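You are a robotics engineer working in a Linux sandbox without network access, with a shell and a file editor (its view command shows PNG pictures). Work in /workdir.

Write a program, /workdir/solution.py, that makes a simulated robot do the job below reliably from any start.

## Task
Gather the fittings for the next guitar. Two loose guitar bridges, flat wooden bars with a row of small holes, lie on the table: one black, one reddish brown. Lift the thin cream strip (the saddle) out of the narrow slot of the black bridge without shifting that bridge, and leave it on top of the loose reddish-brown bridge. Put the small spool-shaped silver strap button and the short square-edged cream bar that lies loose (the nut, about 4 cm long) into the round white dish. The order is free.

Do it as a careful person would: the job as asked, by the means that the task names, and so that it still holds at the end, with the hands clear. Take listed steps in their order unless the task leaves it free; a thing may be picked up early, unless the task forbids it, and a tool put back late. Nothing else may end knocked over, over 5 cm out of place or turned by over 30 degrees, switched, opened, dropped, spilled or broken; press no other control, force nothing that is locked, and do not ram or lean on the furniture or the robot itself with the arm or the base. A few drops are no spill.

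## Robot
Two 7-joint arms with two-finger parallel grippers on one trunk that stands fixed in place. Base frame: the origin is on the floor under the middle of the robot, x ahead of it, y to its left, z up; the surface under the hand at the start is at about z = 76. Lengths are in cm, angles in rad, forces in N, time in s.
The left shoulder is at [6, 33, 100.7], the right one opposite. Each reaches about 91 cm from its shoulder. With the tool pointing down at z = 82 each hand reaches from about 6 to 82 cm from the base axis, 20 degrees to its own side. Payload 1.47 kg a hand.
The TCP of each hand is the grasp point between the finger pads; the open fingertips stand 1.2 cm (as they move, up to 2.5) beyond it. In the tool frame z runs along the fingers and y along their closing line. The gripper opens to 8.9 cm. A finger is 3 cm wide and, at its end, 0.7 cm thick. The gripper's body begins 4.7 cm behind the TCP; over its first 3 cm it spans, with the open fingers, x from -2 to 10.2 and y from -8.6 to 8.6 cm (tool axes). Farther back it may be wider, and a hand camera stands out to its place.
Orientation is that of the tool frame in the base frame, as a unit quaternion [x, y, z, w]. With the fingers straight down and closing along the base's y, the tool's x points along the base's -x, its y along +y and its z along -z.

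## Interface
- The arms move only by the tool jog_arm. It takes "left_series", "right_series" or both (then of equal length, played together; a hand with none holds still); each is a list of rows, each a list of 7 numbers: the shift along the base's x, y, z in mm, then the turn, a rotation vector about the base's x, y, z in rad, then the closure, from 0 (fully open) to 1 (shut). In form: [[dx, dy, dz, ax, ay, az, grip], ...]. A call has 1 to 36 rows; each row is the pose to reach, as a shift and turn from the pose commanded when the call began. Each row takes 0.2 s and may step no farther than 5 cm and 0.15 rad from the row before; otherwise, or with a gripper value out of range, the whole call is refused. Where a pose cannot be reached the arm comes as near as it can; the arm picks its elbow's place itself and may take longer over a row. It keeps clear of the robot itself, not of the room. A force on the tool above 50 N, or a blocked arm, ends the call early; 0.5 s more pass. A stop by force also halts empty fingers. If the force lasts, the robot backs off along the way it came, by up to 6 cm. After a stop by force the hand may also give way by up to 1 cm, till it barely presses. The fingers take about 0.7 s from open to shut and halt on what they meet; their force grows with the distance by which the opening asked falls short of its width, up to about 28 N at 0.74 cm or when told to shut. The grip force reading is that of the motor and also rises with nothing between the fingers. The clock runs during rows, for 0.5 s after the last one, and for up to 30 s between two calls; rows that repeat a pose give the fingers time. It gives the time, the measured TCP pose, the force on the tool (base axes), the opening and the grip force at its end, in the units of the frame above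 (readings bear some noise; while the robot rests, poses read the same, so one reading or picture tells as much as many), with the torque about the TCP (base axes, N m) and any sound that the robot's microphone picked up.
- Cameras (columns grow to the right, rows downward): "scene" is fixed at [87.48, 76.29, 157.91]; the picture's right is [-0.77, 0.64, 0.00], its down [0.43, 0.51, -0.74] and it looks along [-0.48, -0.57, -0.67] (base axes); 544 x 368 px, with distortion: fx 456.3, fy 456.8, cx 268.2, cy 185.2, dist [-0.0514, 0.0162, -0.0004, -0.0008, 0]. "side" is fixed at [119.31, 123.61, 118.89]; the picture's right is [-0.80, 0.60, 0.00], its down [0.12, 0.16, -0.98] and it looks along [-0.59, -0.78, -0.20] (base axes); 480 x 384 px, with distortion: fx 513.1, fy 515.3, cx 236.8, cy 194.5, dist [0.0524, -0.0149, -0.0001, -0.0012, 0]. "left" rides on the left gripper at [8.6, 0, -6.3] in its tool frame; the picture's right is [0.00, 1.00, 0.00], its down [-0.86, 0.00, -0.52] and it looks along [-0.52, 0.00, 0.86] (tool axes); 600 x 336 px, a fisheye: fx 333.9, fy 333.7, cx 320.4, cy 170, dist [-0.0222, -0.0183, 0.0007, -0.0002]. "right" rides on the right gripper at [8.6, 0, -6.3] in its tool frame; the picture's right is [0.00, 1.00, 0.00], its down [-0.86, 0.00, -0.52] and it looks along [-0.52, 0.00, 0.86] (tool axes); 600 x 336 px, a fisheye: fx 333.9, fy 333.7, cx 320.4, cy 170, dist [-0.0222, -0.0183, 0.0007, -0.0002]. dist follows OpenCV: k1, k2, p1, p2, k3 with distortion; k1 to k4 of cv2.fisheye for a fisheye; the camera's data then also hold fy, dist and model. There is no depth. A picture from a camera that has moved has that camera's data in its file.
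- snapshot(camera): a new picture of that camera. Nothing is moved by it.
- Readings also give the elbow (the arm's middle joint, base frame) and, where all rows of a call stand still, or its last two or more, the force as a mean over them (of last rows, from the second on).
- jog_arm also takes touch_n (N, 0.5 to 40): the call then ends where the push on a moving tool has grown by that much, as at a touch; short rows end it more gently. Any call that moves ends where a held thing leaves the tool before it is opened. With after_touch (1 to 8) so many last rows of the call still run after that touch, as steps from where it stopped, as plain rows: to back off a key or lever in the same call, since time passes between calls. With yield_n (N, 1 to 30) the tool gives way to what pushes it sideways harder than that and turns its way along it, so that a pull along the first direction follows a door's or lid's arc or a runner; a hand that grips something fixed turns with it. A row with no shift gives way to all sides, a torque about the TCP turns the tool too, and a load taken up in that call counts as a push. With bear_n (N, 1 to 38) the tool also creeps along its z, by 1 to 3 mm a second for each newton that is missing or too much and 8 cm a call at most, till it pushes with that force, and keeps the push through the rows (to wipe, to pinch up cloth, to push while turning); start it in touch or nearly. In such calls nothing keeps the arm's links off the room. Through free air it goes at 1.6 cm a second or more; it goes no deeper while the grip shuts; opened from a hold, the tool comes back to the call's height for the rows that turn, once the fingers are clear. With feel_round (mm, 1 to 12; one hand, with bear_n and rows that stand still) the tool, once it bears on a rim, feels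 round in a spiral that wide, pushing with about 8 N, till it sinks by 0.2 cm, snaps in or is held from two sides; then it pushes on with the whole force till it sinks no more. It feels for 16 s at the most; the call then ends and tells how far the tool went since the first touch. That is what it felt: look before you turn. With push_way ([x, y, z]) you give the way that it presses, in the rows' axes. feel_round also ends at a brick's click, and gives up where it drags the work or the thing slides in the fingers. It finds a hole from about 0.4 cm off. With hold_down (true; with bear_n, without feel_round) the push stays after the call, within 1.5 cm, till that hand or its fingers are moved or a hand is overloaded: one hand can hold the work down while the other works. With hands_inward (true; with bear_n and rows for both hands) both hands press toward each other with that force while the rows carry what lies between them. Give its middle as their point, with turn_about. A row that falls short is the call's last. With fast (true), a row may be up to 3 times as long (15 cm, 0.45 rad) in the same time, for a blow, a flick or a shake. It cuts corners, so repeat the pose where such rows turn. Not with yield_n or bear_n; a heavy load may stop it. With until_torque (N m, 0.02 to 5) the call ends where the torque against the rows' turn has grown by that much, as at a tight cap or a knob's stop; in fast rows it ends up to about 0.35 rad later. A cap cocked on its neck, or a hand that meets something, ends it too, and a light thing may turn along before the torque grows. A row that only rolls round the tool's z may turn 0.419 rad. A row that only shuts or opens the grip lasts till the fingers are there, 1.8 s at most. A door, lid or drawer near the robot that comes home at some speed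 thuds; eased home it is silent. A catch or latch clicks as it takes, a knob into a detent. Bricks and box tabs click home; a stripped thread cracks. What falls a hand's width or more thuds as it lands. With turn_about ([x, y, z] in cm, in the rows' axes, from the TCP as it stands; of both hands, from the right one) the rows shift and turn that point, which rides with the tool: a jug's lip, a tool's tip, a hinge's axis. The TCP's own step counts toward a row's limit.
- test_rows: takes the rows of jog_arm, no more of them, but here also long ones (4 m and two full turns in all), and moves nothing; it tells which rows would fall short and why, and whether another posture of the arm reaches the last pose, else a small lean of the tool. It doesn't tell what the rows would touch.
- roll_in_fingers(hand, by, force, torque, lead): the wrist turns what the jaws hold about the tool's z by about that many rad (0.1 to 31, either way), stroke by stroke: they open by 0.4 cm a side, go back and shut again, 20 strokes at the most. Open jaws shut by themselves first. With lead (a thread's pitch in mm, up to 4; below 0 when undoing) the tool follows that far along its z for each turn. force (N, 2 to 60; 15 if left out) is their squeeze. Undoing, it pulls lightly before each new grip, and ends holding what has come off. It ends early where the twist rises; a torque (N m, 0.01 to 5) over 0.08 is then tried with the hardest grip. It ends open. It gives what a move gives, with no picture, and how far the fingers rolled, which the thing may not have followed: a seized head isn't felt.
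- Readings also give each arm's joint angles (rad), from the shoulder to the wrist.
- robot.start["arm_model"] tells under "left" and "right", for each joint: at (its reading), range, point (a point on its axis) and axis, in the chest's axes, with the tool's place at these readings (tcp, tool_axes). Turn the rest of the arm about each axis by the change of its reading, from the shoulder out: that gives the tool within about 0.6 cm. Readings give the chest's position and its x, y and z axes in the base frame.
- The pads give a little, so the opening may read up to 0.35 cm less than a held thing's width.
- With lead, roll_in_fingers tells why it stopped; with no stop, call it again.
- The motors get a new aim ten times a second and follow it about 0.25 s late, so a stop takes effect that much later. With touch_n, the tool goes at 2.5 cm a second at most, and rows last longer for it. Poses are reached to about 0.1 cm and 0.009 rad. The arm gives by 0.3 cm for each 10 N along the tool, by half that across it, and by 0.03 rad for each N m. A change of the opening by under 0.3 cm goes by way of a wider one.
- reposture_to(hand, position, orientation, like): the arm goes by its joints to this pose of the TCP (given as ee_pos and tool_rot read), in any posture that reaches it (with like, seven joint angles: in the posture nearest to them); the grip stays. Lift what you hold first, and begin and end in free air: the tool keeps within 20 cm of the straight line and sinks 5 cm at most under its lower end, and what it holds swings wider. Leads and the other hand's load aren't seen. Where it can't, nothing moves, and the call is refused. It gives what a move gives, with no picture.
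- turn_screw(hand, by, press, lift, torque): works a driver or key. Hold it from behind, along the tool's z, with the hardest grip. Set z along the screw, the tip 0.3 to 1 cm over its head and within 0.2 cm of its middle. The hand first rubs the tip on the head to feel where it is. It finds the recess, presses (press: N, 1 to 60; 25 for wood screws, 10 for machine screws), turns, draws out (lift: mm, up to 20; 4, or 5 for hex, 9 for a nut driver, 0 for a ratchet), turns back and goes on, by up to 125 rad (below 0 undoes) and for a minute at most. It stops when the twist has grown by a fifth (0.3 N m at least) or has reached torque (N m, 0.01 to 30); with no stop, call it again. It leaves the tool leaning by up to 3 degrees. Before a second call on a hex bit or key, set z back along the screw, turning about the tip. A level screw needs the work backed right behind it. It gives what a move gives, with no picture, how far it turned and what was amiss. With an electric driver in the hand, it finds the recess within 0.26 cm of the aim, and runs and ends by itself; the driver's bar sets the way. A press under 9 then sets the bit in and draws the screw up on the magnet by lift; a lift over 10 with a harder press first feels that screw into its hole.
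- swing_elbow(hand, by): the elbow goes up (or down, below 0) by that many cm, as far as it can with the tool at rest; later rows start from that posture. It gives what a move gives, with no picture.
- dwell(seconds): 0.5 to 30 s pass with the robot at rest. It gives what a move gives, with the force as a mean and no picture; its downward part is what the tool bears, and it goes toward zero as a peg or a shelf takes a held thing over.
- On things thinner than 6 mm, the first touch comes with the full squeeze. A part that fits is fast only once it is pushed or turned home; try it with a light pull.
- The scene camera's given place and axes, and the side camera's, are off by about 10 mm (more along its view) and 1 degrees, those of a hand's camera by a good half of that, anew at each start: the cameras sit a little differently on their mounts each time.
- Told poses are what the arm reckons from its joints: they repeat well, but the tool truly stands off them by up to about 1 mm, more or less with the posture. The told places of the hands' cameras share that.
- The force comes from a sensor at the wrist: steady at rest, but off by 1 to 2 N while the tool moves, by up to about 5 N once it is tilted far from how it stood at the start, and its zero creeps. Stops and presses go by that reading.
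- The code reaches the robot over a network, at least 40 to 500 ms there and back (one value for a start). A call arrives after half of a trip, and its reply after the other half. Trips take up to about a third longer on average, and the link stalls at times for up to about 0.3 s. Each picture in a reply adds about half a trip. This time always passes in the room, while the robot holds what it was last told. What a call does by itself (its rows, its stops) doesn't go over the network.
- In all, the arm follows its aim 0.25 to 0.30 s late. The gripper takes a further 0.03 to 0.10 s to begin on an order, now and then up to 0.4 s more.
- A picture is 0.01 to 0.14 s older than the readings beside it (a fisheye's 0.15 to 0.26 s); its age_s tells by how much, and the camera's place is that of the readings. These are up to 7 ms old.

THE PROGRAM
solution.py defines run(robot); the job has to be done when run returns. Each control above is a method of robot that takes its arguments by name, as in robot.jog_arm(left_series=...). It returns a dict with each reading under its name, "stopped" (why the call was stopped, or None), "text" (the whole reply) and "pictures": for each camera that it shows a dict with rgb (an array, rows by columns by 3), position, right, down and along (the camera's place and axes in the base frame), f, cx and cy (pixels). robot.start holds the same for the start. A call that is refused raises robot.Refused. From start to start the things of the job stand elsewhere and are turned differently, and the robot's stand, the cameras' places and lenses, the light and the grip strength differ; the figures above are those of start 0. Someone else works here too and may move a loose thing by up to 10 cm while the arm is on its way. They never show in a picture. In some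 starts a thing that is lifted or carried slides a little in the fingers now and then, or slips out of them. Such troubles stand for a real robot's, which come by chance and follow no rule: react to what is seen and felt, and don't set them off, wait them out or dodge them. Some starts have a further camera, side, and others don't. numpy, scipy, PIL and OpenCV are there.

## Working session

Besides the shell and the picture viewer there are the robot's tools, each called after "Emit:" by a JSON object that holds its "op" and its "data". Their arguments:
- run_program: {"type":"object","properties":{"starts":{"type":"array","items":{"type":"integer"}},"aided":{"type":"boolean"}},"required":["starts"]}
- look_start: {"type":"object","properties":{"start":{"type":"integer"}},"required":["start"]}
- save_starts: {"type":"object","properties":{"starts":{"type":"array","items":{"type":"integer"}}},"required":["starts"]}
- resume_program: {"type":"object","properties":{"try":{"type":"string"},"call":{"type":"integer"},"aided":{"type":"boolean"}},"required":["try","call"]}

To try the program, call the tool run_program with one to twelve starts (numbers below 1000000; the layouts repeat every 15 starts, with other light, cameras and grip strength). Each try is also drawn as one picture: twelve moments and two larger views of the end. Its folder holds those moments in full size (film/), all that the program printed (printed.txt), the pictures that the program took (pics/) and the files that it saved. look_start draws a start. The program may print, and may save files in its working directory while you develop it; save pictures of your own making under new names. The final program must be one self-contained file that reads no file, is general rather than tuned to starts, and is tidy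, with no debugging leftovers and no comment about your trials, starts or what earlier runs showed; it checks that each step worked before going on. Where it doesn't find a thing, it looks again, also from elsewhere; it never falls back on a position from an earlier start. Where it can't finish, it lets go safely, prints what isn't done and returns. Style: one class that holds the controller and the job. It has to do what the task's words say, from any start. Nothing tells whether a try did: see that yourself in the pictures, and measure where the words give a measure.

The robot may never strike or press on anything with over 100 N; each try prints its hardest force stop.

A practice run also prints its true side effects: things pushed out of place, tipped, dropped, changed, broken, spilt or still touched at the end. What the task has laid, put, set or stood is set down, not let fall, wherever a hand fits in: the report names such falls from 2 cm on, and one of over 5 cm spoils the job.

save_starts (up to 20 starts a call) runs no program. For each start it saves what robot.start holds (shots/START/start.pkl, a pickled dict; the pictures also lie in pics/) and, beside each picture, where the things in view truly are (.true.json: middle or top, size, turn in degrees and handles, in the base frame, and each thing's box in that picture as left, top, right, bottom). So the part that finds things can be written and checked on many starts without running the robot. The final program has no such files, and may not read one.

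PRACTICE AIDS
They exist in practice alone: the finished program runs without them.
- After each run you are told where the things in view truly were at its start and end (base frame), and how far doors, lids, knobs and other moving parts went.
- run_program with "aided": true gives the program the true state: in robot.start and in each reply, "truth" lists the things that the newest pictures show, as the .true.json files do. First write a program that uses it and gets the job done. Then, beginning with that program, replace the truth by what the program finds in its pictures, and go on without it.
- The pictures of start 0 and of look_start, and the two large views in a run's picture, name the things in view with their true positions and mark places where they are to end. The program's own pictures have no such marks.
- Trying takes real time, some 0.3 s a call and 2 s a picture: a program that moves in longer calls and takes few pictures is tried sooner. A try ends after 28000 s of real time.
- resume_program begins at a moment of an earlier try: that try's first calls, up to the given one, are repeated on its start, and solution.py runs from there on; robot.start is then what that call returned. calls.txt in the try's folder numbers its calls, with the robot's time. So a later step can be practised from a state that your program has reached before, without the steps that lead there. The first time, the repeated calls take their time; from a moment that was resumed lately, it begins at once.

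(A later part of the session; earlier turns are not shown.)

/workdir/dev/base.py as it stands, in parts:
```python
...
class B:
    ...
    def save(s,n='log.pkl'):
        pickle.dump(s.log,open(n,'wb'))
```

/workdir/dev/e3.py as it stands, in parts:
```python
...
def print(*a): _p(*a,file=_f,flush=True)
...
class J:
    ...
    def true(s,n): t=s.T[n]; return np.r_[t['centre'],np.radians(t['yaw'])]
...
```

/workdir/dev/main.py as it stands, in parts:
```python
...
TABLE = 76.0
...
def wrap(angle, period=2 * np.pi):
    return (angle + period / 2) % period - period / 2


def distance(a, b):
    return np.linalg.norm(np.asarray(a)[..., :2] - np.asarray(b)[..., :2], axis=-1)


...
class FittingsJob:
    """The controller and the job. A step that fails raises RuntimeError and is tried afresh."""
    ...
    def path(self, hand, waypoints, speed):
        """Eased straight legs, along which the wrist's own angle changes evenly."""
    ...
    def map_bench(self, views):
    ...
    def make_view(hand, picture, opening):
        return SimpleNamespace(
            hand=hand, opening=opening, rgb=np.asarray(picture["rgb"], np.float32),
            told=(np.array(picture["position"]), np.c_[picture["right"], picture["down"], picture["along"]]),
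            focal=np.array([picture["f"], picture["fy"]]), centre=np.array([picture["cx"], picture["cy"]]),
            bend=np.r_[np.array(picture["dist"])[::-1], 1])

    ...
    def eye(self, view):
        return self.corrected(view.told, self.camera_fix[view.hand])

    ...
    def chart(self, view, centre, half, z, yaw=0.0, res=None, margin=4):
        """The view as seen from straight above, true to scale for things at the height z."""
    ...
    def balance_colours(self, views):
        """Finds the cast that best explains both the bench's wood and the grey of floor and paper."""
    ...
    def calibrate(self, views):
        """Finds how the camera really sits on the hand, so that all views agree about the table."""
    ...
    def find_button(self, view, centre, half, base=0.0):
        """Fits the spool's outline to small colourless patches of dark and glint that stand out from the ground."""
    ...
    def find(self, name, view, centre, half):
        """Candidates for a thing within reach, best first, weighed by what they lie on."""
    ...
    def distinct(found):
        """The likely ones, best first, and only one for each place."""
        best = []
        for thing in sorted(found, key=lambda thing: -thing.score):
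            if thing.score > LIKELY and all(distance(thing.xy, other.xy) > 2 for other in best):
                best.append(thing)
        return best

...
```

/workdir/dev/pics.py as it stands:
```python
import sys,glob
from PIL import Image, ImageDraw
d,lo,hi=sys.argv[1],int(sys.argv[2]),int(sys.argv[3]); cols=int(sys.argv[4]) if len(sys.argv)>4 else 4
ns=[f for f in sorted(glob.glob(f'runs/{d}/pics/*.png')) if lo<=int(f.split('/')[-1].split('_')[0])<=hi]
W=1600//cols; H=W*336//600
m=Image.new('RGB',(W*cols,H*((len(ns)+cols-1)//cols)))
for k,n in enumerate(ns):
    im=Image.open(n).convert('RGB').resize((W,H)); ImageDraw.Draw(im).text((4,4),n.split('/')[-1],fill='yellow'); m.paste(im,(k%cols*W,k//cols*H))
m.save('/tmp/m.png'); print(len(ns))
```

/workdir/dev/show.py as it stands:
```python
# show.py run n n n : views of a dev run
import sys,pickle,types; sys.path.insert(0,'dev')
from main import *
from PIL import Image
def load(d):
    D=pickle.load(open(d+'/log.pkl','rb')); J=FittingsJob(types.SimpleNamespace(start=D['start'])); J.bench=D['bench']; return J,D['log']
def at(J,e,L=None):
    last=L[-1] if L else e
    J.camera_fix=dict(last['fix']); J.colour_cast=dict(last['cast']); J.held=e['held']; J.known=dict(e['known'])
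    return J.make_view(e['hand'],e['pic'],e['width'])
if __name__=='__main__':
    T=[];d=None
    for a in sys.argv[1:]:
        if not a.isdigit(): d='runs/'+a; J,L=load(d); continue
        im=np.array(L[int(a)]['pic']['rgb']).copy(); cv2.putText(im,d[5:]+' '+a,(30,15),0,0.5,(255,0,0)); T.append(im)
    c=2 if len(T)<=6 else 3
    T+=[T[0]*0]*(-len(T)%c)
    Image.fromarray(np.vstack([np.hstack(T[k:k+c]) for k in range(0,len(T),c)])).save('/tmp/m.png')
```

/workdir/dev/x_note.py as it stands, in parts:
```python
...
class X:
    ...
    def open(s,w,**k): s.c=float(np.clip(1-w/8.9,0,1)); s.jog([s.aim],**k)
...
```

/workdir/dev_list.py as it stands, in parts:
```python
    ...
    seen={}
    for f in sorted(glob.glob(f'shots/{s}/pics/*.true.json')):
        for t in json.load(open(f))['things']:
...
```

View /tmp/m.png

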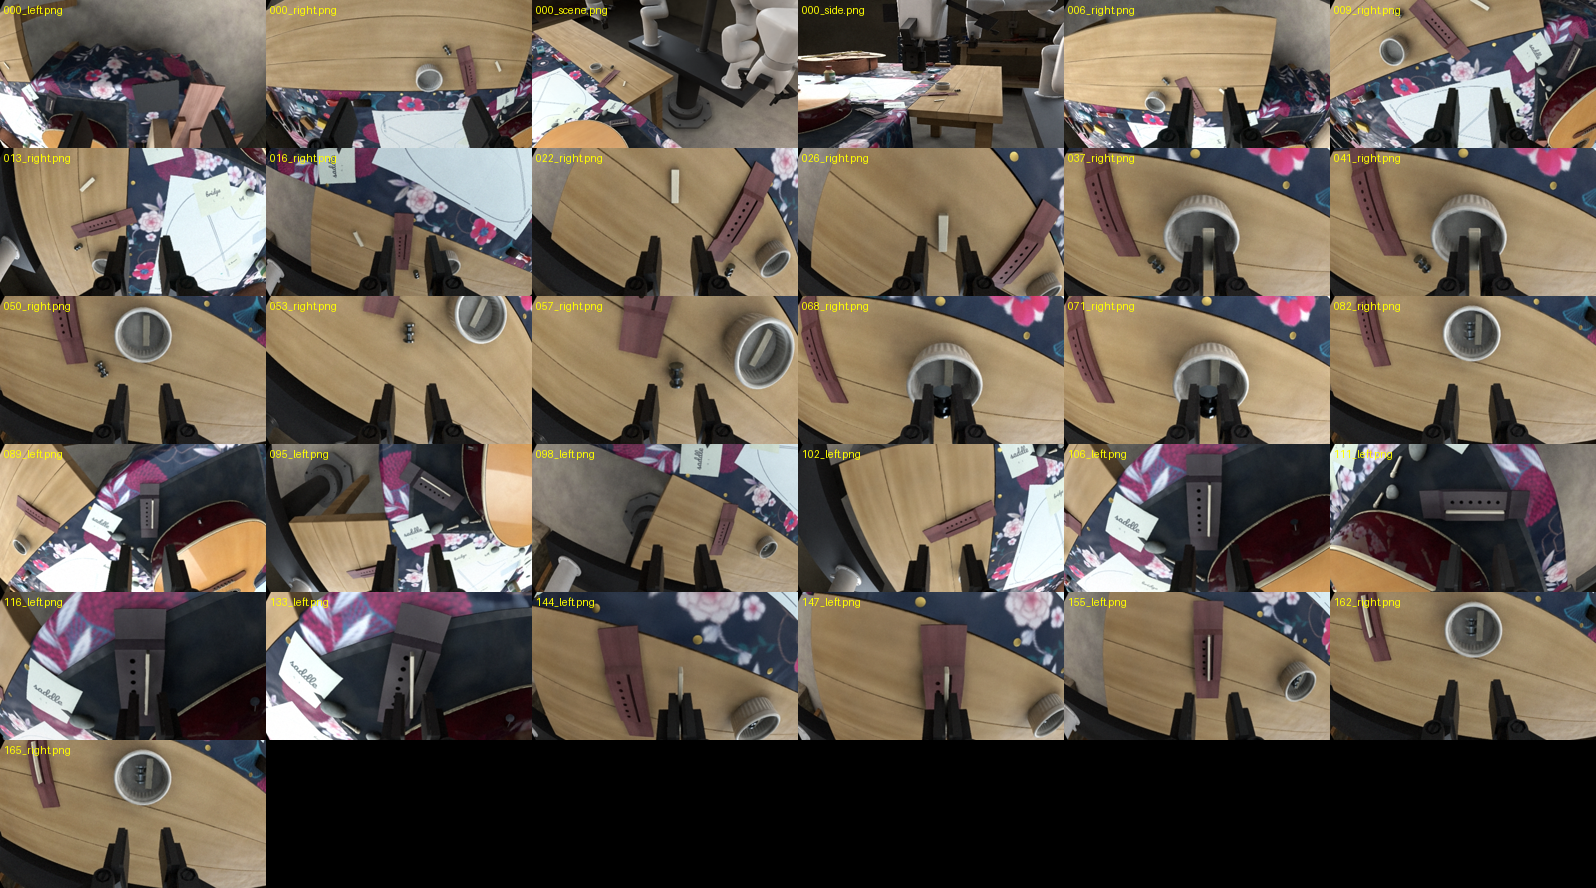

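Emit:
{"op": "run_program", "data": {"starts": [762012,775513,789014,802515,816016,829517,843018,856519,870020,883521,897022,910523]}}

```text
start 762012: the program ran to its end; ended at 260 s after 136 calls; force stops 0; side effects: none; picture: runs/040_start762012/film.png
truly, at the start (base frame, cm): bone saddle middle [69.2, 10.3, 77.1], turned -33.0 degrees; rosewood bridge middle [31.6, -6.6, 76.4], turned -76.0 degrees; strap button middle [46.6, -11.0, 76.7], turned -128.0 degrees; glue dish middle [54.4, -28.5, 77.7], turned -68.0 degrees; bone nut middle [34.4, -37.7, 76.3], turned -53.0 degrees; ebony bridge middle [68.9, 9.7, 76.7], turned -33.0 degrees; paper note middle [64.8, -1.7, 76.2], its own corners [[62.8, -7.1, 76.0], [69.9, -4.2, 76.1], [66.7, 3.6, 76.3], [59.6, 0.8, 76.0]], 100% lying open; glue brush middle [63.5, -59.0, 76.8], turned 92.0 degrees; pebble middle [70.1, -0.3, 76.9], turned 50.0 degrees; bridge pin middle [74.0, -0.3, 76.6], turned 25.0 degrees; pebble middle [76.8, 1.9, 76.9], turned 0.0 degrees; bridge pin middle [79.8, 1.2, 76.6], turned 12.0 degrees
truly, at the end (base frame, cm): bone saddle middle [31.5, -6.9, 77.3], turned 104.0 degrees; rosewood bridge middle [31.6, -6.6, 76.4], turned -76.0 degrees; strap button middle [55.0, -28.3, 77.5], turned 143.0 degrees; glue dish middle [54.5, -28.4, 77.7], turned -68.0 degrees; bone nut middle [54.0, -29.4, 77.1], turned -40.0 degrees; ebony bridge middle [68.8, 9.7, 76.7], turned -33.0 degrees; glue brush middle [63.5, -59.0, 76.8], turned 92.0 degrees; notebook cover middle [64.0, 52.9, 77.0], turned to -0.0 degrees (shut 0.0, open 170.0); black notebook middle [64.0, 52.9, 76.5], turned 8.0 degrees; moisture meter key middle [66.6, -80.4, 78.2], slid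 to -0.0 (shut 0.0, open 0.2); moisture meter middle [67.1, -78.5, 77.1], turned 75.0 degrees; beeswax block middle [77.0, -74.0, 77.0], turned 60.0 degrees; felt buffing block middle [77.0, -84.0, 77.5], turned 20.0 degrees
truly, parts that move: notebook cover turns from 0 (shut) to 170 (open) degrees: -0 at the start, -0 to -0 on the way, -0 at the end; moisture meter key slides from 0 (shut) to 2 (open) mm: -0 at the start, -0 to -0 on the way, -0 at the end
All three fittings are in place.

start 775513: the program ran to its end; ended at 263 s after 152 calls; force stops 0; side effects: none; picture: runs/040_start775513/film.png
truly, at the start (base frame, cm): bone saddle middle [69.2, 20.3, 77.1], turned -33.0 degrees; rosewood bridge middle [43.8, 1.5, 76.4], turned -2.0 degrees; strap button middle [28.4, 1.9, 76.7], turned -21.0 degrees; glue dish middle [53.1, -31.2, 77.7], turned 159.0 degrees; bone nut middle [38.0, -5.6, 76.3], turned 167.0 degrees; ebony bridge middle [68.9, 19.7, 76.7], turned -33.0 degrees; notebook cover middle [64.0, 62.9, 77.0], turned to -0.0 degrees (shut 0.0, open 170.0); black notebook middle [64.0, 62.9, 76.5], turned 8.0 degrees
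truly, at the end (base frame, cm): bone saddle middle [44.3, 1.3, 77.3], turned 178.0 degrees; rosewood bridge middle [43.8, 1.5, 76.4], turned -2.0 degrees; strap button middle [54.1, -31.4, 77.5], turned -51.0 degrees; glue dish middle [53.3, -31.1, 77.7], turned 160.0 degrees; bone nut middle [52.6, -31.9, 77.1], turned 127.0 degrees; ebony bridge middle [68.9, 19.7, 76.7], turned -33.0 degrees; notebook cover middle [64.0, 62.9, 77.0], turned to -0.0 degrees (shut 0.0, open 170.0); black notebook middle [64.0, 62.9, 76.5], turned 8.0 degrees; moisture meter key middle [66.6, -70.4, 78.2], slid to -0.0 (shut 0.0, open 0.2); moisture meter middle [67.1, -68.5, 77.1], turned 75.0 degrees; glue brush middle [63.5, -49.0, 76.8], turned 92.0 degrees; beeswax block middle [77.0, -64.0, 77.0], turned 60.0 degrees; felt buffing block middle [77.0, -74.0, 77.5], turned 20.0 degrees
truly, parts that move: notebook cover turns from 0 (shut) to 170 (open) degrees: -0 at the start, -0 to -0 on the way, -0 at the end; moisture meter key slides from 0 (shut) to 2 (open) mm: -0 at the start, -0 to -0 on the way, -0 at the end
button: it is no longer under the hand; trying again
All three fittings are in place.

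start 789014: the program ran to its end; ended at 204 s after 133 calls; force stops 0; side effects: none; picture: runs/040_start789014/film.png
truly, at the start (base frame, cm): bone saddle middle [69.2, 15.3, 77.1], turned -33.0 degrees; rosewood bridge middle [53.3, -20.2, 76.4], turned -146.0 degrees; strap button middle [45.5, -0.6, 76.7], turned -109.0 degrees; glue dish middle [30.5, -24.9, 77.7], turned 55.0 degrees; bone nut middle [40.3, -30.1, 76.3], turned -110.0 degrees; ebony bridge middle [68.9, 14.7, 76.7], turned -33.0 degrees; notebook cover middle [64.0, 57.9, 77.0], turned to -0.0 degrees (shut 0.0, open 170.0); black notebook middle [64.0, 57.9, 76.5], turned 8.0 degrees
truly, at the end (base frame, cm): bone saddle middle [53.5, -20.3, 77.3], turned -147.0 degrees; rosewood bridge middle [53.3, -20.2, 76.4], turned -146.0 degrees; strap button middle [30.5, -24.8, 77.5], turned -96.0 degrees; glue dish middle [30.9, -24.9, 77.7], turned 55.0 degrees; bone nut middle [31.7, -25.1, 77.1], turned -95.0 degrees; ebony bridge middle [68.8, 14.6, 76.7], turned -33.0 degrees; notebook cover middle [64.0, 57.9, 77.0], turned to -0.0 degrees (shut 0.0, open 170.0); glue brush middle [63.5, -54.0, 76.8], turned 92.0 degrees; moisture meter key middle [66.6, -75.4, 78.2], slid to -0.0 (shut 0.0, open 0.2); moisture meter middle [67.1, -73.5, 77.1], turned 75.0 degrees; beeswax block middle [77.0, -69.0, 77.0], turned 60.0 degrees; felt buffing block middle [77.0, -79.0, 77.5], turned 20.0 degrees
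truly, parts that move: notebook cover turns from 0 (shut) to 170 (open) degrees: -0 at the start, -0 to -0 on the way, -0 at the end; moisture meter key slides from 0 (shut) to 2 (open) mm: -0 at the start, -0 to -0 on the way, -0 at the end
All three fittings are in place.

start 802515: the program ran to its end; ended at 213 s after 133 calls; force stops 0; side effects: none; picture: runs/040_start802515/film.png
truly, at the start (base frame, cm): bone saddle middle [74.2, 20.3, 77.1], turned -33.0 degrees; rosewood bridge middle [52.4, -10.7, 76.4], turned 109.0 degrees; strap button middle [35.8, 1.4, 76.7], turned 110.0 degrees; glue dish middle [63.2, -6.0, 77.7], turned 69.0 degrees; bone nut middle [43.5, -24.6, 76.3], turned -98.0 degrees; ebony bridge middle [73.9, 19.7, 76.7], turned -33.0 degrees; notebook cover middle [69.0, 62.9, 77.0], turned to -0.0 degrees (shut 0.0, open 170.0); black notebook middle [69.0, 62.9, 76.5], turned 8.0 degrees
truly, at the end (base frame, cm): bone saddle middle [52.5, -10.7, 77.3], turned 109.0 degrees; rosewood bridge middle [52.4, -10.7, 76.4], turned 109.0 degrees; strap button middle [62.6, -6.0, 77.5], turned 94.0 degrees; glue dish middle [62.9, -6.0, 77.7], turned 70.0 degrees; bone nut middle [64.0, -5.8, 77.1], turned -78.0 degrees; ebony bridge middle [73.8, 19.7, 76.7], turned -33.0 degrees; notebook cover middle [69.0, 62.9, 77.0], turned to -0.0 degrees (shut 0.0, open 170.0); black notebook middle [69.0, 62.9, 76.5], turned 8.0 degrees; moisture meter key middle [71.6, -70.4, 78.2], slid to -0.0 (shut 0.0, open 0.2); glue brush middle [68.5, -49.0, 76.8], turned 92.0 degrees; moisture meter middle [72.1, -68.5, 77.1], turned 75.0 degrees; beeswax block middle [82.0, -64.0, 77.0], turned 60.0 degrees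; felt buffing block middle [82.0, -74.0, 77.5], turned 20.0 degrees
truly, parts that move: notebook cover turns from 0 (shut) to 170 (open) degrees: -0 at the start, -0 to -0 on the way, -0 at the end; moisture meter key slides from 0 (shut) to 2 (open) mm: -0 at the start, -0 to -0 on the way, -0 at the end
All three fittings are in place.

start 816016: the program ran to its end; ended at 231 s after 135 calls; force stops 0; side effects: none; picture: runs/040_start816016/film.png
truly, at the start (base frame, cm): bone saddle middle [69.2, 10.3, 77.1], turned -33.0 degrees; rosewood bridge middle [35.8, -19.1, 76.4], turned -112.0 degrees; strap button middle [38.4, -2.6, 76.7], turned 70.0 degrees; glue dish middle [46.1, -25.8, 77.7], turned 178.0 degrees; bone nut middle [32.1, -0.5, 76.3], turned 138.0 degrees; ebony bridge middle [68.9, 9.7, 76.7], turned -33.0 degrees; notebook cover middle [64.0, 52.9, 77.0], turned to -0.0 degrees (shut 0.0, open 170.0); black notebook middle [64.0, 52.9, 76.5], turned 8.0 degrees
truly, at the end (base frame, cm): bone saddle middle [36.1, -18.9, 77.3], turned -111.0 degrees; rosewood bridge middle [35.8, -19.1, 76.4], turned -112.0 degrees; strap button middle [46.6, -25.7, 77.5], turned 96.0 degrees; glue dish middle [46.2, -25.8, 77.7], turned 179.0 degrees; bone nut middle [45.5, -25.9, 77.1], turned 98.0 degrees; ebony bridge middle [68.9, 9.7, 76.7], turned -33.0 degrees; glue brush middle [63.5, -59.0, 76.8], turned 92.0 degrees; notebook cover middle [64.0, 52.9, 77.0], turned to -0.0 degrees (shut 0.0, open 170.0); black notebook middle [64.0, 52.9, 76.5], turned 8.0 degrees; moisture meter key middle [66.6, -80.4, 78.2], slid to -0.0 (shut 0.0, open 0.2); moisture meter middle [67.1, -78.5, 77.1], turned 75.0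 degrees; beeswax block middle [77.0, -74.0, 77.0], turned 60.0 degrees; felt buffing block middle [77.0, -84.0, 77.5], turned 20.0 degrees
truly, parts that move: notebook cover turns from 0 (shut) to 170 (open) degrees: -0 at the start, -0 to -0 on the way, -0 at the end; moisture meter key slides from 0 (shut) to 2 (open) mm: -0 at the start, -0 to -0 on the way, -0 at the end
All three fittings are in place.

start 829517: the program ran to its end; ended at 204 s after 133 calls; force stops 0; side effects: none; picture: runs/040_start829517/film.png
truly, at the start (base frame, cm): bone saddle middle [69.2, 20.3, 77.1], turned -33.0 degrees; rosewood bridge middle [39.3, 8.5, 76.4], turned 166.0 degrees; strap button middle [40.9, -7.4, 76.7], turned 60.0 degrees; glue dish middle [33.5, -24.8, 77.7], turned -174.0 degrees; bone nut middle [48.0, -27.5, 76.3], turned -103.0 degrees; ebony bridge middle [68.9, 19.7, 76.7], turned -33.0 degrees; notebook cover middle [64.0, 62.9, 77.0], turned to -0.0 degrees (shut 0.0, open 170.0); black notebook middle [64.0, 62.9, 76.5], turned 8.0 degrees; glue brush middle [63.5, -49.0, 76.8], turned 92.0 degrees
truly, at the end (base frame, cm): bone saddle middle [39.4, 8.5, 77.3], turned 166.0 degrees; rosewood bridge middle [39.3, 8.5, 76.4], turned 166.0 degrees; strap button middle [32.9, -24.7, 77.5], turned 87.0 degrees; glue dish middle [33.3, -24.8, 77.7], turned -175.0 degrees; bone nut middle [34.3, -25.0, 77.1], turned -93.0 degrees; ebony bridge middle [68.9, 19.8, 76.7], turned -34.0 degrees; notebook cover middle [64.0, 62.9, 77.0], turned to -0.0 degrees (shut 0.0, open 170.0); black notebook middle [64.0, 62.9, 76.5], turned 8.0 degrees; moisture meter key middle [66.6, -70.4, 78.2], slid to -0.0 (shut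 0.0, open 0.2); moisture meter middle [67.1, -68.5, 77.1], turned 75.0 degrees; glue brush middle [63.5, -49.0, 76.8], turned 92.0 degrees; beeswax block middle [77.0, -64.0, 77.0], turned 60.0 degrees; felt buffing block middle [77.0, -74.0, 77.5], turned 20.0 degrees
truly, parts that move: notebook cover turns from 0 (shut) to 170 (open) degrees: -0 at the start, -0 to -0 on the way, -0 at the end; moisture meter key slides from 0 (shut) to 2 (open) mm: -0 at the start, -0 to -0 on the way, -0 at the end
All three fittings are in place.

start 843018: the program ran to its end; ended at 244 s after 132 calls; force stops 0; side effects: none; picture: runs/040_start843018/film.png
truly, at the start (base frame, cm): bone saddle middle [74.2, 15.3, 77.1], turned -33.0 degrees; rosewood bridge middle [50.6, 2.9, 76.4], turned 16.0 degrees; strap button middle [42.0, -29.0, 76.7], turned -100.0 degrees; glue dish middle [55.0, -27.3, 77.7], turned 33.0 degrees; bone nut middle [60.7, -18.8, 76.3], turned 59.0 degrees; ebony bridge middle [73.9, 14.7, 76.7], turned -33.0 degrees; notebook cover middle [69.0, 57.9, 77.0], turned to -0.0 degrees (shut 0.0, open 170.0); black notebook middle [69.0, 57.9, 76.5], turned 8.0 degrees
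truly, at the end (base frame, cm): bone saddle middle [50.8, 3.0, 77.3], turned -164.0 degrees; rosewood bridge middle [50.6, 2.9, 76.4], turned 16.0 degrees; strap button middle [54.8, -27.1, 77.5], turned -123.0 degrees; glue dish middle [55.0, -27.3, 77.7], turned 33.0 degrees; bone nut middle [55.9, -28.0, 77.1], turned 52.0 degrees; ebony bridge middle [73.9, 14.7, 76.7], turned -33.0 degrees; notebook cover middle [69.0, 57.9, 77.0], turned to -0.0 degrees (shut 0.0, open 170.0); glue brush middle [68.5, -54.0, 76.8], turned 92.0 degrees; black notebook middle [69.0, 57.9, 76.5], turned 8.0 degrees; moisture meter key middle [71.6, -75.4, 78.2], slid to -0.0 (shut 0.0, open 0.2); moisture meter middle [72.1, -73.5, 77.1], turned 75.0 degrees; beeswax block middle [82.0, -69.0, 77.0], turned 60.0 degrees
truly, parts that move: notebook cover turns from 0 (shut) to 170 (open) degrees: -0 at the start, -0 to -0 on the way, -0 at the end; moisture meter key slides from 0 (shut) to 2 (open) mm: -0 at the start, -0 to -0 on the way, -0 at the end
All three fittings are in place.

start 856519: the program ran to its end; ended at 209 s after 132 calls; force stops 0; side effects: none; picture: runs/040_start856519/film.png
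truly, at the start (base frame, cm): bone saddle middle [74.2, 20.3, 77.1], turned -33.0 degrees; rosewood bridge middle [55.0, 9.9, 76.4], turned -180.0 degrees; strap button middle [61.4, -14.9, 76.7], turned -126.0 degrees; glue dish middle [54.4, 2.3, 77.7], turned -15.0 degrees; bone nut middle [46.7, -30.9, 76.3], turned 49.0 degrees; ebony bridge middle [73.9, 19.7, 76.7], turned -33.0 degrees; notebook cover middle [69.0, 62.9, 77.0], turned to -0.0 degrees (shut 0.0, open 170.0); black notebook middle [69.0, 62.9, 76.5], turned 8.0 degrees
truly, at the end (base frame, cm): bone saddle middle [55.7, 9.8, 77.3], turned -180.0 degrees; rosewood bridge middle [55.0, 9.9, 76.4], turned -180.0 degrees; strap button middle [53.8, 2.4, 77.5], turned -97.0 degrees; glue dish middle [54.4, 2.3, 77.7], turned -15.0 degrees; bone nut middle [55.3, 2.0, 77.1], turned 81.0 degrees; ebony bridge middle [73.9, 19.7, 76.7], turned -33.0 degrees; moisture meter key middle [71.6, -70.4, 78.2], slid to -0.0 (shut 0.0, open 0.2); moisture meter middle [72.1, -68.5, 77.1], turned 75.0 degrees; glue brush middle [68.5, -49.0, 76.8], turned 92.0 degrees; beeswax block middle [82.0, -64.0, 77.0], turned 60.0 degrees; felt buffing block middle [82.0, -74.0, 77.5], turned 20.0 degrees
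truly, parts that move: notebook cover turns from 0 (shut) to 170 (open) degrees: -0 at the start, -0 to -0 on the way, -0 at the end; moisture meter key slides from 0 (shut) to 2 (open) mm: -0 at the start, -0 to -0 on the way, -0 at the end
All three fittings are in place.

start 870020: the program ran to its end; ended at 231 s after 133 calls; force stops 0; side effects: none; picture: runs/040_start870020/film.png
truly, at the start (base frame, cm): bone saddle middle [69.2, 15.3, 77.1], turned -33.0 degrees; rosewood bridge middle [43.2, -2.6, 76.4], turned -109.0 degrees; strap button middle [30.1, -14.7, 76.7], turned 167.0 degrees; glue dish middle [42.1, -25.6, 77.7], turned 15.0 degrees; bone nut middle [55.3, -33.2, 76.3], turned 29.0 degrees; ebony bridge middle [68.9, 14.7, 76.7], turned -33.0 degrees; glue brush middle [63.5, -54.0, 76.8], turned 92.0 degrees; notebook cover middle [64.0, 57.9, 77.0], turned to -0.0 degrees (shut 0.0, open 170.0); black notebook middle [64.0, 57.9, 76.5], turned 8.0 degrees
truly, at the end (base frame, cm): bone saddle middle [43.5, -2.4, 77.3], turned -108.0 degrees; rosewood bridge middle [43.4, -2.7, 76.4], turned -109.0 degrees; strap button middle [42.0, -25.2, 77.5], turned -140.0 degrees; glue dish middle [42.1, -25.6, 77.7], turned 15.0 degrees; bone nut middle [43.0, -26.5, 77.1], turned 40.0 degrees; ebony bridge middle [68.9, 14.8, 76.7], turned -33.0 degrees; notebook cover middle [64.0, 57.9, 77.0], turned to -0.0 degrees (shut 0.0, open 170.0); black notebook middle [64.0, 57.9, 76.5], turned 8.0 degrees; glue brush middle [63.5, -54.0, 76.8], turned 92.0 degrees; moisture meter key middle [66.6, -75.4, 78.2], slid to -0.0 (shut 0.0, open 0.2); moisture meter middle [67.1, -73.5, 77.1], turned 75.0 degrees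; beeswax block middle [77.0, -69.0, 77.0], turned 60.0 degrees; felt buffing block middle [77.0, -79.0, 77.5], turned 20.0 degrees
truly, parts that move: notebook cover turns from 0 (shut) to 170 (open) degrees: -0 at the start, -0 to -0 on the way, -0 at the end; moisture meter key slides from 0 (shut) to 2 (open) mm: -0 at the start, -0 to -0 on the way, -0 at the end
All three fittings are in place.

start 883521: the program ran to its end; ended at 234 s after 135 calls; force stops 0; side effects: none; picture: runs/040_start883521/film.png
truly, at the start (base frame, cm): bone saddle middle [74.2, 20.3, 77.1], turned -33.0 degrees; rosewood bridge middle [48.6, 5.7, 76.4], turned -80.0 degrees; strap button middle [41.5, 8.6, 76.7], turned 95.0 degrees; glue dish middle [57.8, -12.1, 77.7], turned -139.0 degrees; bone nut middle [40.0, -8.7, 76.3], turned -31.0 degrees; ebony bridge middle [73.9, 19.7, 76.7], turned -33.0 degrees; paper note middle [69.8, 8.3, 76.2], its own corners [[67.8, 2.9, 76.0], [74.9, 5.8, 76.1], [71.7, 13.6, 76.3], [64.6, 10.8, 76.0]], 100% lying open; pebble middle [75.1, 9.7, 76.9], turned 50.0 degrees; bridge pin middle [79.0, 9.7, 76.6], turned 25.0 degrees; pebble middle [81.8, 11.9, 76.9], turned 0.0 degrees; notebook cover middle [69.0, 62.9, 77.0], turned to -0.0 degrees (shut 0.0, open 170.0); black notebook middle [69.0, 62.9, 76.5], turned 8.0 degrees; bridge pin middle [84.8, 11.2, 76.6], turned 12.0 degrees
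truly, at the end (base frame, cm): bone saddle middle [48.6, 5.9, 77.3], turned -79.0 degrees; rosewood bridge middle [48.6, 5.7, 76.4], turned -80.0 degrees; strap button middle [58.2, -12.1, 77.5], turned 136.0 degrees; glue dish middle [57.8, -12.1, 77.7], turned -139.0 degrees; bone nut middle [56.8, -13.1, 77.1], turned -46.0 degrees; ebony bridge middle [73.9, 19.8, 76.7], turned -33.0 degrees; notebook cover middle [69.0, 62.9, 77.0], turned to -0.0 degrees (shut 0.0, open 170.0); black notebook middle [69.0, 62.9, 76.5], turned 8.0 degrees; moisture meter key middle [71.6, -70.4, 78.2], slid to -0.0 (shut 0.0, open 0.2); moisture meter middle [72.1, -68.5, 77.1], turned 75.0 degrees; glue brush middle [68.5, -49.0, 76.8], turned 92.0 degrees; beeswax block middle [82.0, -64.0, 77.0], turned 60.0 degrees; felt buffing block middle [82.0, -74.0, 77.5], turned 20.0 degrees
truly, parts that move: notebook cover turns from 0 (shut) to 170 (open) degrees: -0 at the start, -0 to -0 on the way, -0 at the end; moisture meter key slides from 0 (shut) to 2 (open) mm: -0 at the start, -0 to -0 on the way, -0 at the end
All three fittings are in place.

start 897022: the program ran to its end; ended at 211 s after 132 calls; force stops 0; side effects: none; picture: runs/040_start897022/film.png
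truly, at the start (base frame, cm): bone saddle middle [69.2, 15.3, 77.1], turned -33.0 degrees; rosewood bridge middle [47.4, 3.6, 76.4], turned -2.0 degrees; strap button middle [50.0, -6.5, 76.7], turned -28.0 degrees; glue dish middle [58.4, -34.0, 77.7], turned -20.0 degrees; bone nut middle [42.9, -7.7, 76.3], turned -142.0 degrees; ebony bridge middle [68.9, 14.7, 76.7], turned -33.0 degrees; notebook cover middle [64.0, 57.9, 77.0], turned to -0.0 degrees (shut 0.0, open 170.0); black notebook middle [64.0, 57.9, 76.5], turned 8.0 degrees; glue brush middle [63.5, -54.0, 76.8], turned 92.0 degrees; paper note middle [64.8, 3.3, 76.2], its own corners [[62.8, -2.1, 76.0], [69.9, 0.8, 76.1], [66.7, 8.6, 76.3], [59.6, 5.8, 76.0]], 100% lying open
truly, at the end (base frame, cm): bone saddle middle [47.6, 3.5, 77.3], turned 178.0 degrees; rosewood bridge middle [47.4, 3.6, 76.4], turned -2.0 degrees; strap button middle [58.5, -34.2, 77.5], turned 3.0 degrees; glue dish middle [58.5, -34.3, 77.7], turned -21.0 degrees; bone nut middle [58.6, -35.4, 77.1], turned -177.0 degrees; ebony bridge middle [68.8, 14.7, 76.7], turned -33.0 degrees; notebook cover middle [64.0, 57.9, 77.0], turned to -0.0 degrees (shut 0.0, open 170.0); black notebook middle [64.0, 57.9, 76.5], turned 8.0 degrees; glue brush middle [63.5, -54.0, 76.8], turned 92.0 degrees; moisture meter key middle [66.6, -75.4, 78.2], slid to -0.0 (shut 0.0, open 0.2); moisture meter middle [67.1, -73.5, 77.1], turned 75.0 degrees; beeswax block middle [77.0, -69.0, 77.0], turned 60.0 degrees; felt buffing block middle [77.0, -79.0, 77.5], turned 20.0 degrees
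truly, parts that move: notebook cover turns from 0 (shut) to 170 (open) degrees: -0 at the start, -0 to -0 on the way, -0 at the end; moisture meter key slides from 0 (shut) to 2 (open) mm: -0 at the start, -0 to -0 on the way, -0 at the end
All three fittings are in place.

start 910523: the program ran to its end; ended at 211 s after 133 calls; force stops 0; side effects: none; picture: runs/040_start910523/film.png
truly, at the start (base frame, cm): bone saddle middle [69.2, 15.3, 77.1], turned -33.0 degrees; rosewood bridge middle [52.8, -16.6, 76.4], turned -159.0 degrees; strap button middle [45.4, -24.1, 76.7], turned -143.0 degrees; glue dish middle [53.0, -28.5, 77.7], turned -87.0 degrees; bone nut middle [50.1, -6.5, 76.3], turned 41.0 degrees; ebony bridge middle [68.9, 14.7, 76.7], turned -33.0 degrees; notebook cover middle [64.0, 57.9, 77.0], turned to -0.0 degrees (shut 0.0, open 170.0); black notebook middle [64.0, 57.9, 76.5], turned 8.0 degrees; glue brush middle [63.5, -54.0, 76.8], turned 92.0 degrees
truly, at the end (base frame, cm): bone saddle middle [53.1, -16.7, 77.3], turned -160.0 degrees; rosewood bridge middle [52.8, -16.6, 76.4], turned -159.0 degrees; strap button middle [53.2, -28.5, 77.5], turned -163.0 degrees; glue dish middle [53.1, -28.7, 77.7], turned -88.0 degrees; bone nut middle [53.6, -29.8, 77.1], turned 17.0 degrees; ebony bridge middle [68.9, 14.7, 76.7], turned -33.0 degrees; notebook cover middle [64.0, 57.9, 77.0], turned to -0.0 degrees (shut 0.0, open 170.0); black notebook middle [64.0, 57.9, 76.5], turned 8.0 degrees; glue brush middle [63.5, -54.0, 76.8], turned 92.0 degrees; moisture meter key middle [66.6, -75.4, 78.2], slid to -0.0 (shut 0.0, open 0.2); moisture meter middle [67.1, -73.5, 77.1], turned 75.0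 degrees; beeswax block middle [77.0, -69.0, 77.0], turned 60.0 degrees; felt buffing block middle [77.0, -79.0, 77.5], turned 20.0 degrees
truly, parts that move: notebook cover turns from 0 (shut) to 170 (open) degrees: -0 at the start, -0 to -0 on the way, -0 at the end; moisture meter key slides from 0 (shut) to 2 (open) mm: -0 at the start, -0 to -0 on the way, -0 at the end
All three fittings are in place.
```

```bash
cd /workdir; python3 dev/pics.py 040_start775513 45 105 4; cmp solution.py dev/main_v6.py && echo same; grep -nE "open\(|pickle|truth|TODO|XXX|dbg" solution.py; awk 'length>120' solution.py | wc -l
```

```text
12
same
0
```

View /tmp/m.png

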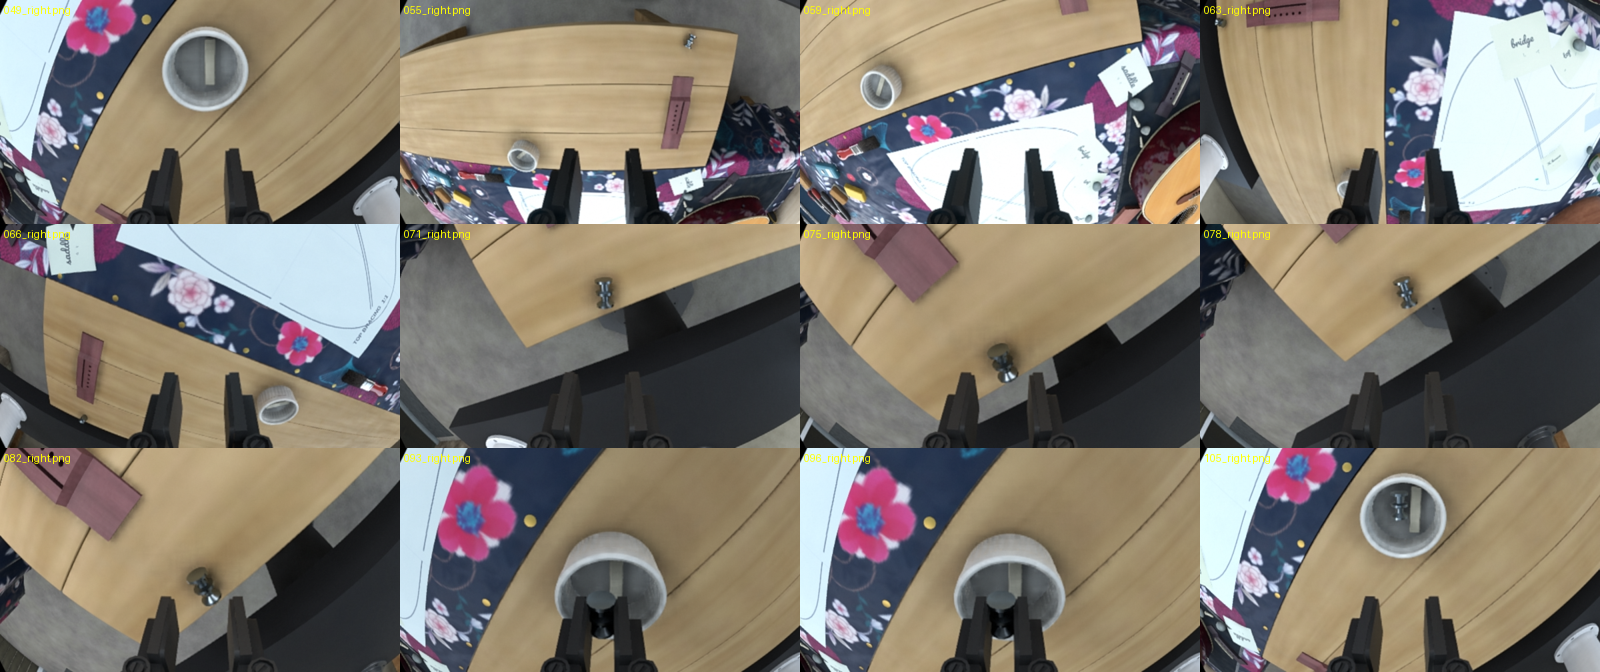

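```bash
cd /workdir; ls runs/040_start775513/pics/*.png | xargs -n1 basename | tr '\n' ' '; cat runs/040_start775513/pics/071_right.json | head -c 700; echo; ls shots | tr '\n' ' '; ls runs | grep -E "start(13|28|43|118|129013|7003|7018|7033|7048|7063|7078|7093)$"; cat dev/t21.py | head -30
```

```text
000_left.png 000_right.png 000_scene.png 000_side.png 006_right.png 009_right.png 014_right.png 018_right.png 023_right.png 026_right.png 038_right.png 041_right.png 049_right.png 055_right.png 059_right.png 063_right.png 066_right.png 071_right.png 075_right.png 078_right.png 082_right.png 093_right.png 096_right.png 105_right.png 113_left.png 116_left.png 119_left.png 123_left.png 127_left.png 132_left.png 147_left.png 157_left.png 160_left.png 168_left.png 175_right.png 178_right.png {"position": [33.61, -0.47, 93.82], "right": [-0.4087, -0.9127, -0.0005], "down": [-0.7805, 0.3491, 0.5185], "along": [-0.473, 0.2123, -0.8551], "f": 333.9, "cx": 320.4, "cy": 170.0, "fy": 333.7, "dist": [-0.0222, -0.0183, 0.0007, -0.0002], "model": "fisheye", "age_s": 0.216}
0 1 10 11 12 13 14 15 16 17 18 19 2 3 4 5 5013 6 7 7001 7002 7003 7004 7005 7006 7007 7008 7009 7010 7011 7012 7013 7014 7015 7016 7017 7018 7019 7020 7021 7022 7023 7024 7025 7026 7027 7028 7029 7030 7031 7032 7033 7034 7035 7036 7037 7038 7039 7040 7041 7042 7043 7044 7045 7046 7047 7048 7049 7050 7051 7052 7053 7054 7055 7056 7057 7058 7059 7060 7061 7062 7063 7064 7065 7066 7067 7068 7069 7070 7071 7072 7073 7074 7075 7076 7077 7078 7079 7080 7081 7082 7083 7084 7085 7086 7087 7088 7089 7090 7091 7092 7093 7094 7095 7096 7097 7098 7099 8 9 005_start13
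007_start28
009_start43
010_start43
011_start43
016_start118
023_start129013
import sys,glob; sys.path.insert(0,'dev')
from show import *
for d in sorted(glob.glob('runs/027_*'))+['runs/034_start32','runs/034_start35','runs/030_start331509','runs/030_start106']+sorted(glob.glob('runs/013_*'))[:5]:
    J,L=load(d); out=[]
    for e in L:
        t=e['truth'].get('bone saddle')
        if e['tag'] in('look_closely',) and t and not e['held'] and t['tilt']>60 and distance(e['tcp'],t['centre'])<6:
            v=at(J,e,L); F=[f for f in J.find_bars(v,'flat',np.array(t['centre'][:2]),3,0.5) if distance(f.xy,t['centre'])<1.5]
            if F: out.append('(%.0f,%.0f,%.1f) w%.1f p%.2f'%(*(np.array(t['centre'])-np.r_[e['known']['ebony'].xy,76]),F[0].on_wood,F[0].on_paper))
    print(d[5:],'; '.join(list(dict.fromkeys(out))[:7]))
```

```bash
cd /workdir; cat > dev/t22.py <<'P'
import sys,json,pickle,types,glob; sys.path.insert(0,'dev')
from main import *
from PIL import Image
np.set_printoptions(precision=2,suppress=True)
def view(J,d,n,opening=2.47):
    f=glob.glob(f'runs/{d}/pics/{n:03d}_*.png')[0]; p=json.load(open(f[:-4]+'.json')); p['rgb']=np.array(Image.open(f).convert('RGB'))
    return J.make_view(f.split('_')[-1][:-4],p,opening)
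def job(d,ns):
    J=FittingsJob(types.SimpleNamespace(start=pickle.load(open('shots/0/start.pkl','rb'))))
    V=[view(J,d,n) for n in ns]; J.calibrate(V); J.balance_colours(V); J.map_bench(V); J.overview['right']=V; return J
if __name__=='__main__':
    d='040_start775513'; J=job(d,(6,9,14,18)); T=np.array([28.4,1.9]); tiles=[]
    for n,o in ((6,2.47),(9,2.47),(14,2.47),(18,2.47),(55,2.47),(66,2.47),(71,2.47),(75,2.9),(78,2.47),(82,2.9)):
        v=view(J,d,n,o); F=[f for f in J.find_button(v,T,3) if distance(f.xy,T)<2.5]
        print(n,[(round(f.score,2),f.xy-T,None if f.yaw is None else round(np.degrees(wrap(f.yaw+np.radians(21),np.pi))),round(f.on_wood,2)) for f in F])
        pl=J.chart(v,T,4,TABLE+.75,res=0.04); tiles.append(pl.rgb.astype(np.uint8))
    Image.fromarray(np.vstack([np.hstack(tiles[:5]),np.hstack(tiles[5:])])).save('/tmp/m.png')
P
python3 dev/t22.py; for r in 009_start43 011_start43 016_start118; do echo $r; grep -E "button" runs/$r/dev.txt | head -6 | cut -c1-140; done
```

```text
6 [(np.float64(0.27), array([ 0.06, -0.05]), 1, np.float64(0.94)), (np.float64(0.06), array([-2.29,  0.4 ]), -69, np.float64(0.5))]
9 []
14 [(np.float64(0.14), array([-0.12,  0.  ]), 15, np.float64(0.42)), (np.float64(0.0), array([-1.28,  2.13]), -1, np.float64(0.28))]
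18 []
55 [(np.float64(0.34), array([ 0.06, -0.04]), -3, np.float64(0.92)), (np.float64(0.09), array([-2.35,  0.5 ]), -69, np.float64(0.51))]
66 []
71 [(np.float64(0.8), array([ 0.06, -0.03]), -17, np.float64(0.76)), (np.float64(0.0), array([-2.03,  0.85]), 51, np.float64(0.44))]
75 [(np.float64(0.67), array([-0.09, -0.04]), 5, np.float64(0.53))]
78 [(np.float64(0.78), array([0.09, 0.05]), -11, np.float64(0.82))]
82 [(np.float64(0.94), array([-0.04, -0.09]), 5, np.float64(0.65))]
009_start43
         find button 0 button 0.13 [28.46  1.98] err(+0.02,+0.09,-1.0)
         find button 1 button 0.07 [88.05  8.86] err(+53.19,+27.88,71.0)
         find button 2 button 0.18 [82.98  1.62] err(+51.05,+19.30,23.0)
         find button 3 button 0.07 [64.77 18.89] err(+27.87,+28.89,-65.0)
         find button 0 button 0.13 [28.46  1.98] err(+0.02,+0.09,-1.0)
         find button 1 button 0.07 [88.05  8.86] err(+53.19,+27.88,71.0)
011_start43
         find button 0 
         find button 1 
         find button 2 
         find button 3 
         find button 0 
         find button 1 
016_start118grep: runs/016_start118/dev.txt: No such file or directory
```

View /tmp/m.png

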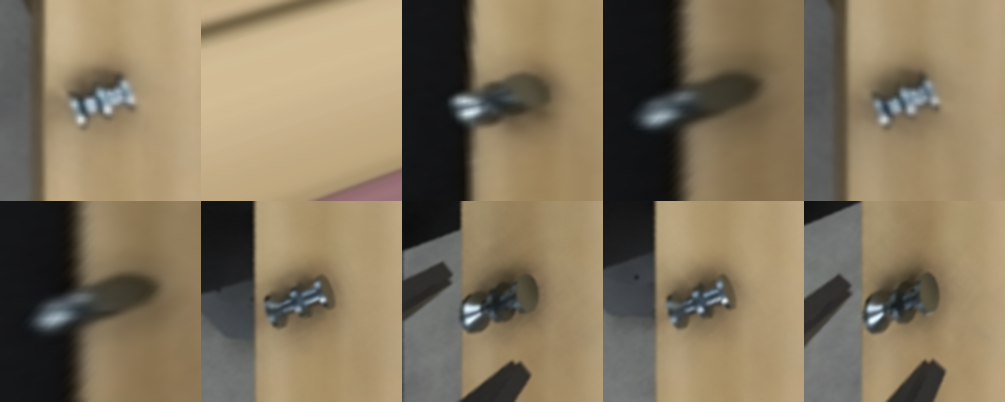

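```bash
cd /workdir; cat > dev/t23.py <<'P'
import sys,re,os; sys.path.insert(0,'dev')
from t22 import *
from multiprocessing import Pool
NAMES={'nut':'bone nut','rosewood':'rosewood bridge','dish':'glue dish','button':'strap button','saddle':'bone saddle'}
def truth(l):
    T={}
    for s in [l]+[s for s in range(7001,7100) if s%15==l]:
        for f in glob.glob(f'shots/{s}/pics/*.true.json'):
            D=json.load(open(f)); D=D if isinstance(D,list) else D.get('things',D.get('truth'))
            for t in D: T[t['name']]=np.array(t['centre'][:2])
    return T
def one(d):
    d=d[5:]; l=int(d.split('start')[1])%15; T=truth(l)
    ns=[int(os.path.basename(f)[:3]) for f in sorted(glob.glob(f'runs/{d}/pics/*_right.png'))][1:5]
    J=job(d,ns); out={}
    import main; main.LIKELY=0.05
    for name in ('dish','rosewood','nut','button'):
        F=[t for v in J.overview['right'] for t in J.find(name,v,J.eye(v)[0],38)]
        F=J.distinct(F); ok=[f for f in F if distance(f.xy,T[NAMES[name]])<2.5]; bad=[f for f in F if distance(f.xy,T[NAMES[name]])>=2.5]
        out[name]=(ok[0].score if ok else 0, [round(float(b.score),2) for b in bad[:3]])
        if ok: J.known[name]=ok[0]
    return d,l,out
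if __name__=='__main__':
    ds=[d for p in ('023','024','025','026','028','039','040') for d in sorted(glob.glob(f'runs/{p}_*')) if not os.path.exists(d+'/dev.txt')]+['runs/016_start118']
    with Pool(os.cpu_count()) as P: R=P.map(one,ds)
    pickle.dump(R,open('/tmp/t23.pkl','wb'))
    for name in ('dish','rosewood','nut','button'):
        print(name,len(R),'lowest:',[(d[4:],l,round(float(o[name][0]),2),o[name][1]) for d,l,o in sorted(R,key=lambda r:r[2][name][0])[:8]])
        print('   false max',np.percentile([max(o[name][1]+[0]) for _,_,o in R],[50,75,90,100]))
P
nproc; time OMP_NUM_THREADS=1 python3 dev/t23.py 2>&1 | tail -20
```

```text
2
    V=[view(J,d,n) for n in ns]; J.calibrate(V); J.balance_colours(V); J.map_bench(V); J.overview['right']=V; return J
                                 ~~~~~~~~~~~^^^
  File "/workdir/dev/main.py", line 519, in calibrate
    hand = views[0].hand
           ~~~~~^^^
IndexError: list index out of range
"""

The above exception was the direct cause of the following exception:

Traceback (most recent call last):
  File "/workdir/dev/t23.py", line 25, in <module>
    with Pool(os.cpu_count()) as P: R=P.map(one,ds)
                                      ~~~~~^^^^^^^^
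IndexError: list index out of range
real	3m54.686s
user	7m6.616s
sys	0m22.806s
```

```bash
cd /workdir; for p in 016 017 018 019 020 021 022 023 024 025 026 028 039 040; do for d in runs/${p}_*; do [ -f $d/dev.txt ] || echo -n "${d#runs/}:$(ls $d/pics/*_right.png 2>/dev/null | wc -l) "; done; done; echo; sed -i "s/if not os.path.exists(d+'\/dev.txt')\]+\['runs\/016_start118'\]/if not os.path.exists(d+'\/dev.txt') and len(glob.glob(d+'\/pics\/*_right.png'))>8]/" dev/t23.py; time OMP_NUM_THREADS=1 python3 dev/t23.py 2>&1 | tail -20
```

```text
016_start113:17 016_start114:17 016_start115:17 016_start116:17 016_start117:17 016_start118:17 016_start119:17 016_start2040:17 016_start3016:17 016_start4007:17 016_start5013:71 016_start6004:17 017_*:0 018_*:0 019_*:0 020_*:0 021_*:0 023_start102011:17 023_start115512:17 023_start129013:25 023_start142514:17 023_start156000:27 023_start169501:17 023_start21005:17 023_start34506:17 023_start48007:17 023_start61508:17 023_start75009:17 023_start88510:17 024_start156000:0 025_start156000:0 026_start156000:0 028_start210000:17 028_start223501:17 028_start237002:17 028_start250503:17 028_start264004:17 028_start277505:17 028_start291006:17 028_start304507:17 028_start318008:17 028_start331509:17 028_start345010:17 028_start358511:17 039_start600000:17 039_start613501:17 039_start627002:17 039_start640503:17 039_start654004:17 039_start667505:17 039_start681006:17 039_start694507:17 039_start708008:17 039_start721509:17 039_start735010:17 039_start748511:17 040_start762012:17 040_start775513:23 040_start789014:17 040_start802515:17 040_start816016:17 040_start829517:17 040_start843018:17 040_start856519:17 040_start870020:17 040_start883521:17 040_start897022:17 040_start910523:17 
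dish 48 lowest: [('start694507', 7, 0.93, [0.27, 0.27, 0.26]), ('start48007', 7, 0.94, [0.36, 0.29, 0.29]), ('start762012', 12, 0.95, [0.42, 0.29, 0.24]), ('start708008', 8, 0.97, [0.34, 0.29, 0.26]), ('start237002', 2, 0.97, [0.37, 0.31, 0.29]), ('start600000', 0, 0.97, [0.45, 0.4, 0.3]), ('start210000', 0, 0.97, [0.42, 0.37, 0.34]), ('start250503', 3, 0.97, [0.29, 0.29, 0.26])]
   false max [0.37 0.44 0.45 0.5 ]
rosewood 48 lowest: [('start829517', 2, 0.87, []), ('start721509', 9, 0.87, []), ('start156000', 0, 0.92, [0.21]), ('start694507', 7, 0.95, []), ('start115512', 12, 0.96, []), ('start897022', 7, 0.97, []), ('start237002', 2, 0.97, [0.17]), ('start88510', 10, 0.98, [0.16])]
   false max [0.   0.   0.15 0.27]
nut 48 lowest: [('start910523', 8, 0.81, [0.38, 0.35, 0.33]), ('start883521', 6, 0.82, [0.53, 0.27, 0.24]), ('start156000', 0, 0.83, [0.46, 0.45, 0.41]), ('start48007', 7, 0.84, [0.26, 0.24, 0.24]), ('start681006', 6, 0.84, [0.46, 0.3, 0.29]), ('start88510', 10, 0.86, [0.4, 0.31, 0.28]), ('start237002', 2, 0.86, [0.27, 0.25, 0.25]), ('start762012', 12, 0.88, [0.32, 0.2, 0.19])]
   false max [0.38 0.42 0.49 0.55]
button 48 lowest: [('start129013', 13, 0.24, [0.13, 0.13, 0.12]), ('start775513', 13, 0.27, [0.14, 0.12, 0.11]), ('start694507', 7, 0.74, []), ('start21005', 5, 0.96, [0.14, 0.09, 0.07]), ('start640503', 3, 0.97, [0.08]), ('start102011', 11, 0.97, [0.12, 0.08, 0.06]), ('start613501', 1, 0.97, [0.12, 0.06, 0.06]), ('start304507', 7, 0.97, [0.37, 0.09, 0.08])]
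   false max [0.14 0.2  0.31 0.58]
real	4m19.498s
user	7m59.023s
sys	0m25.286s
```

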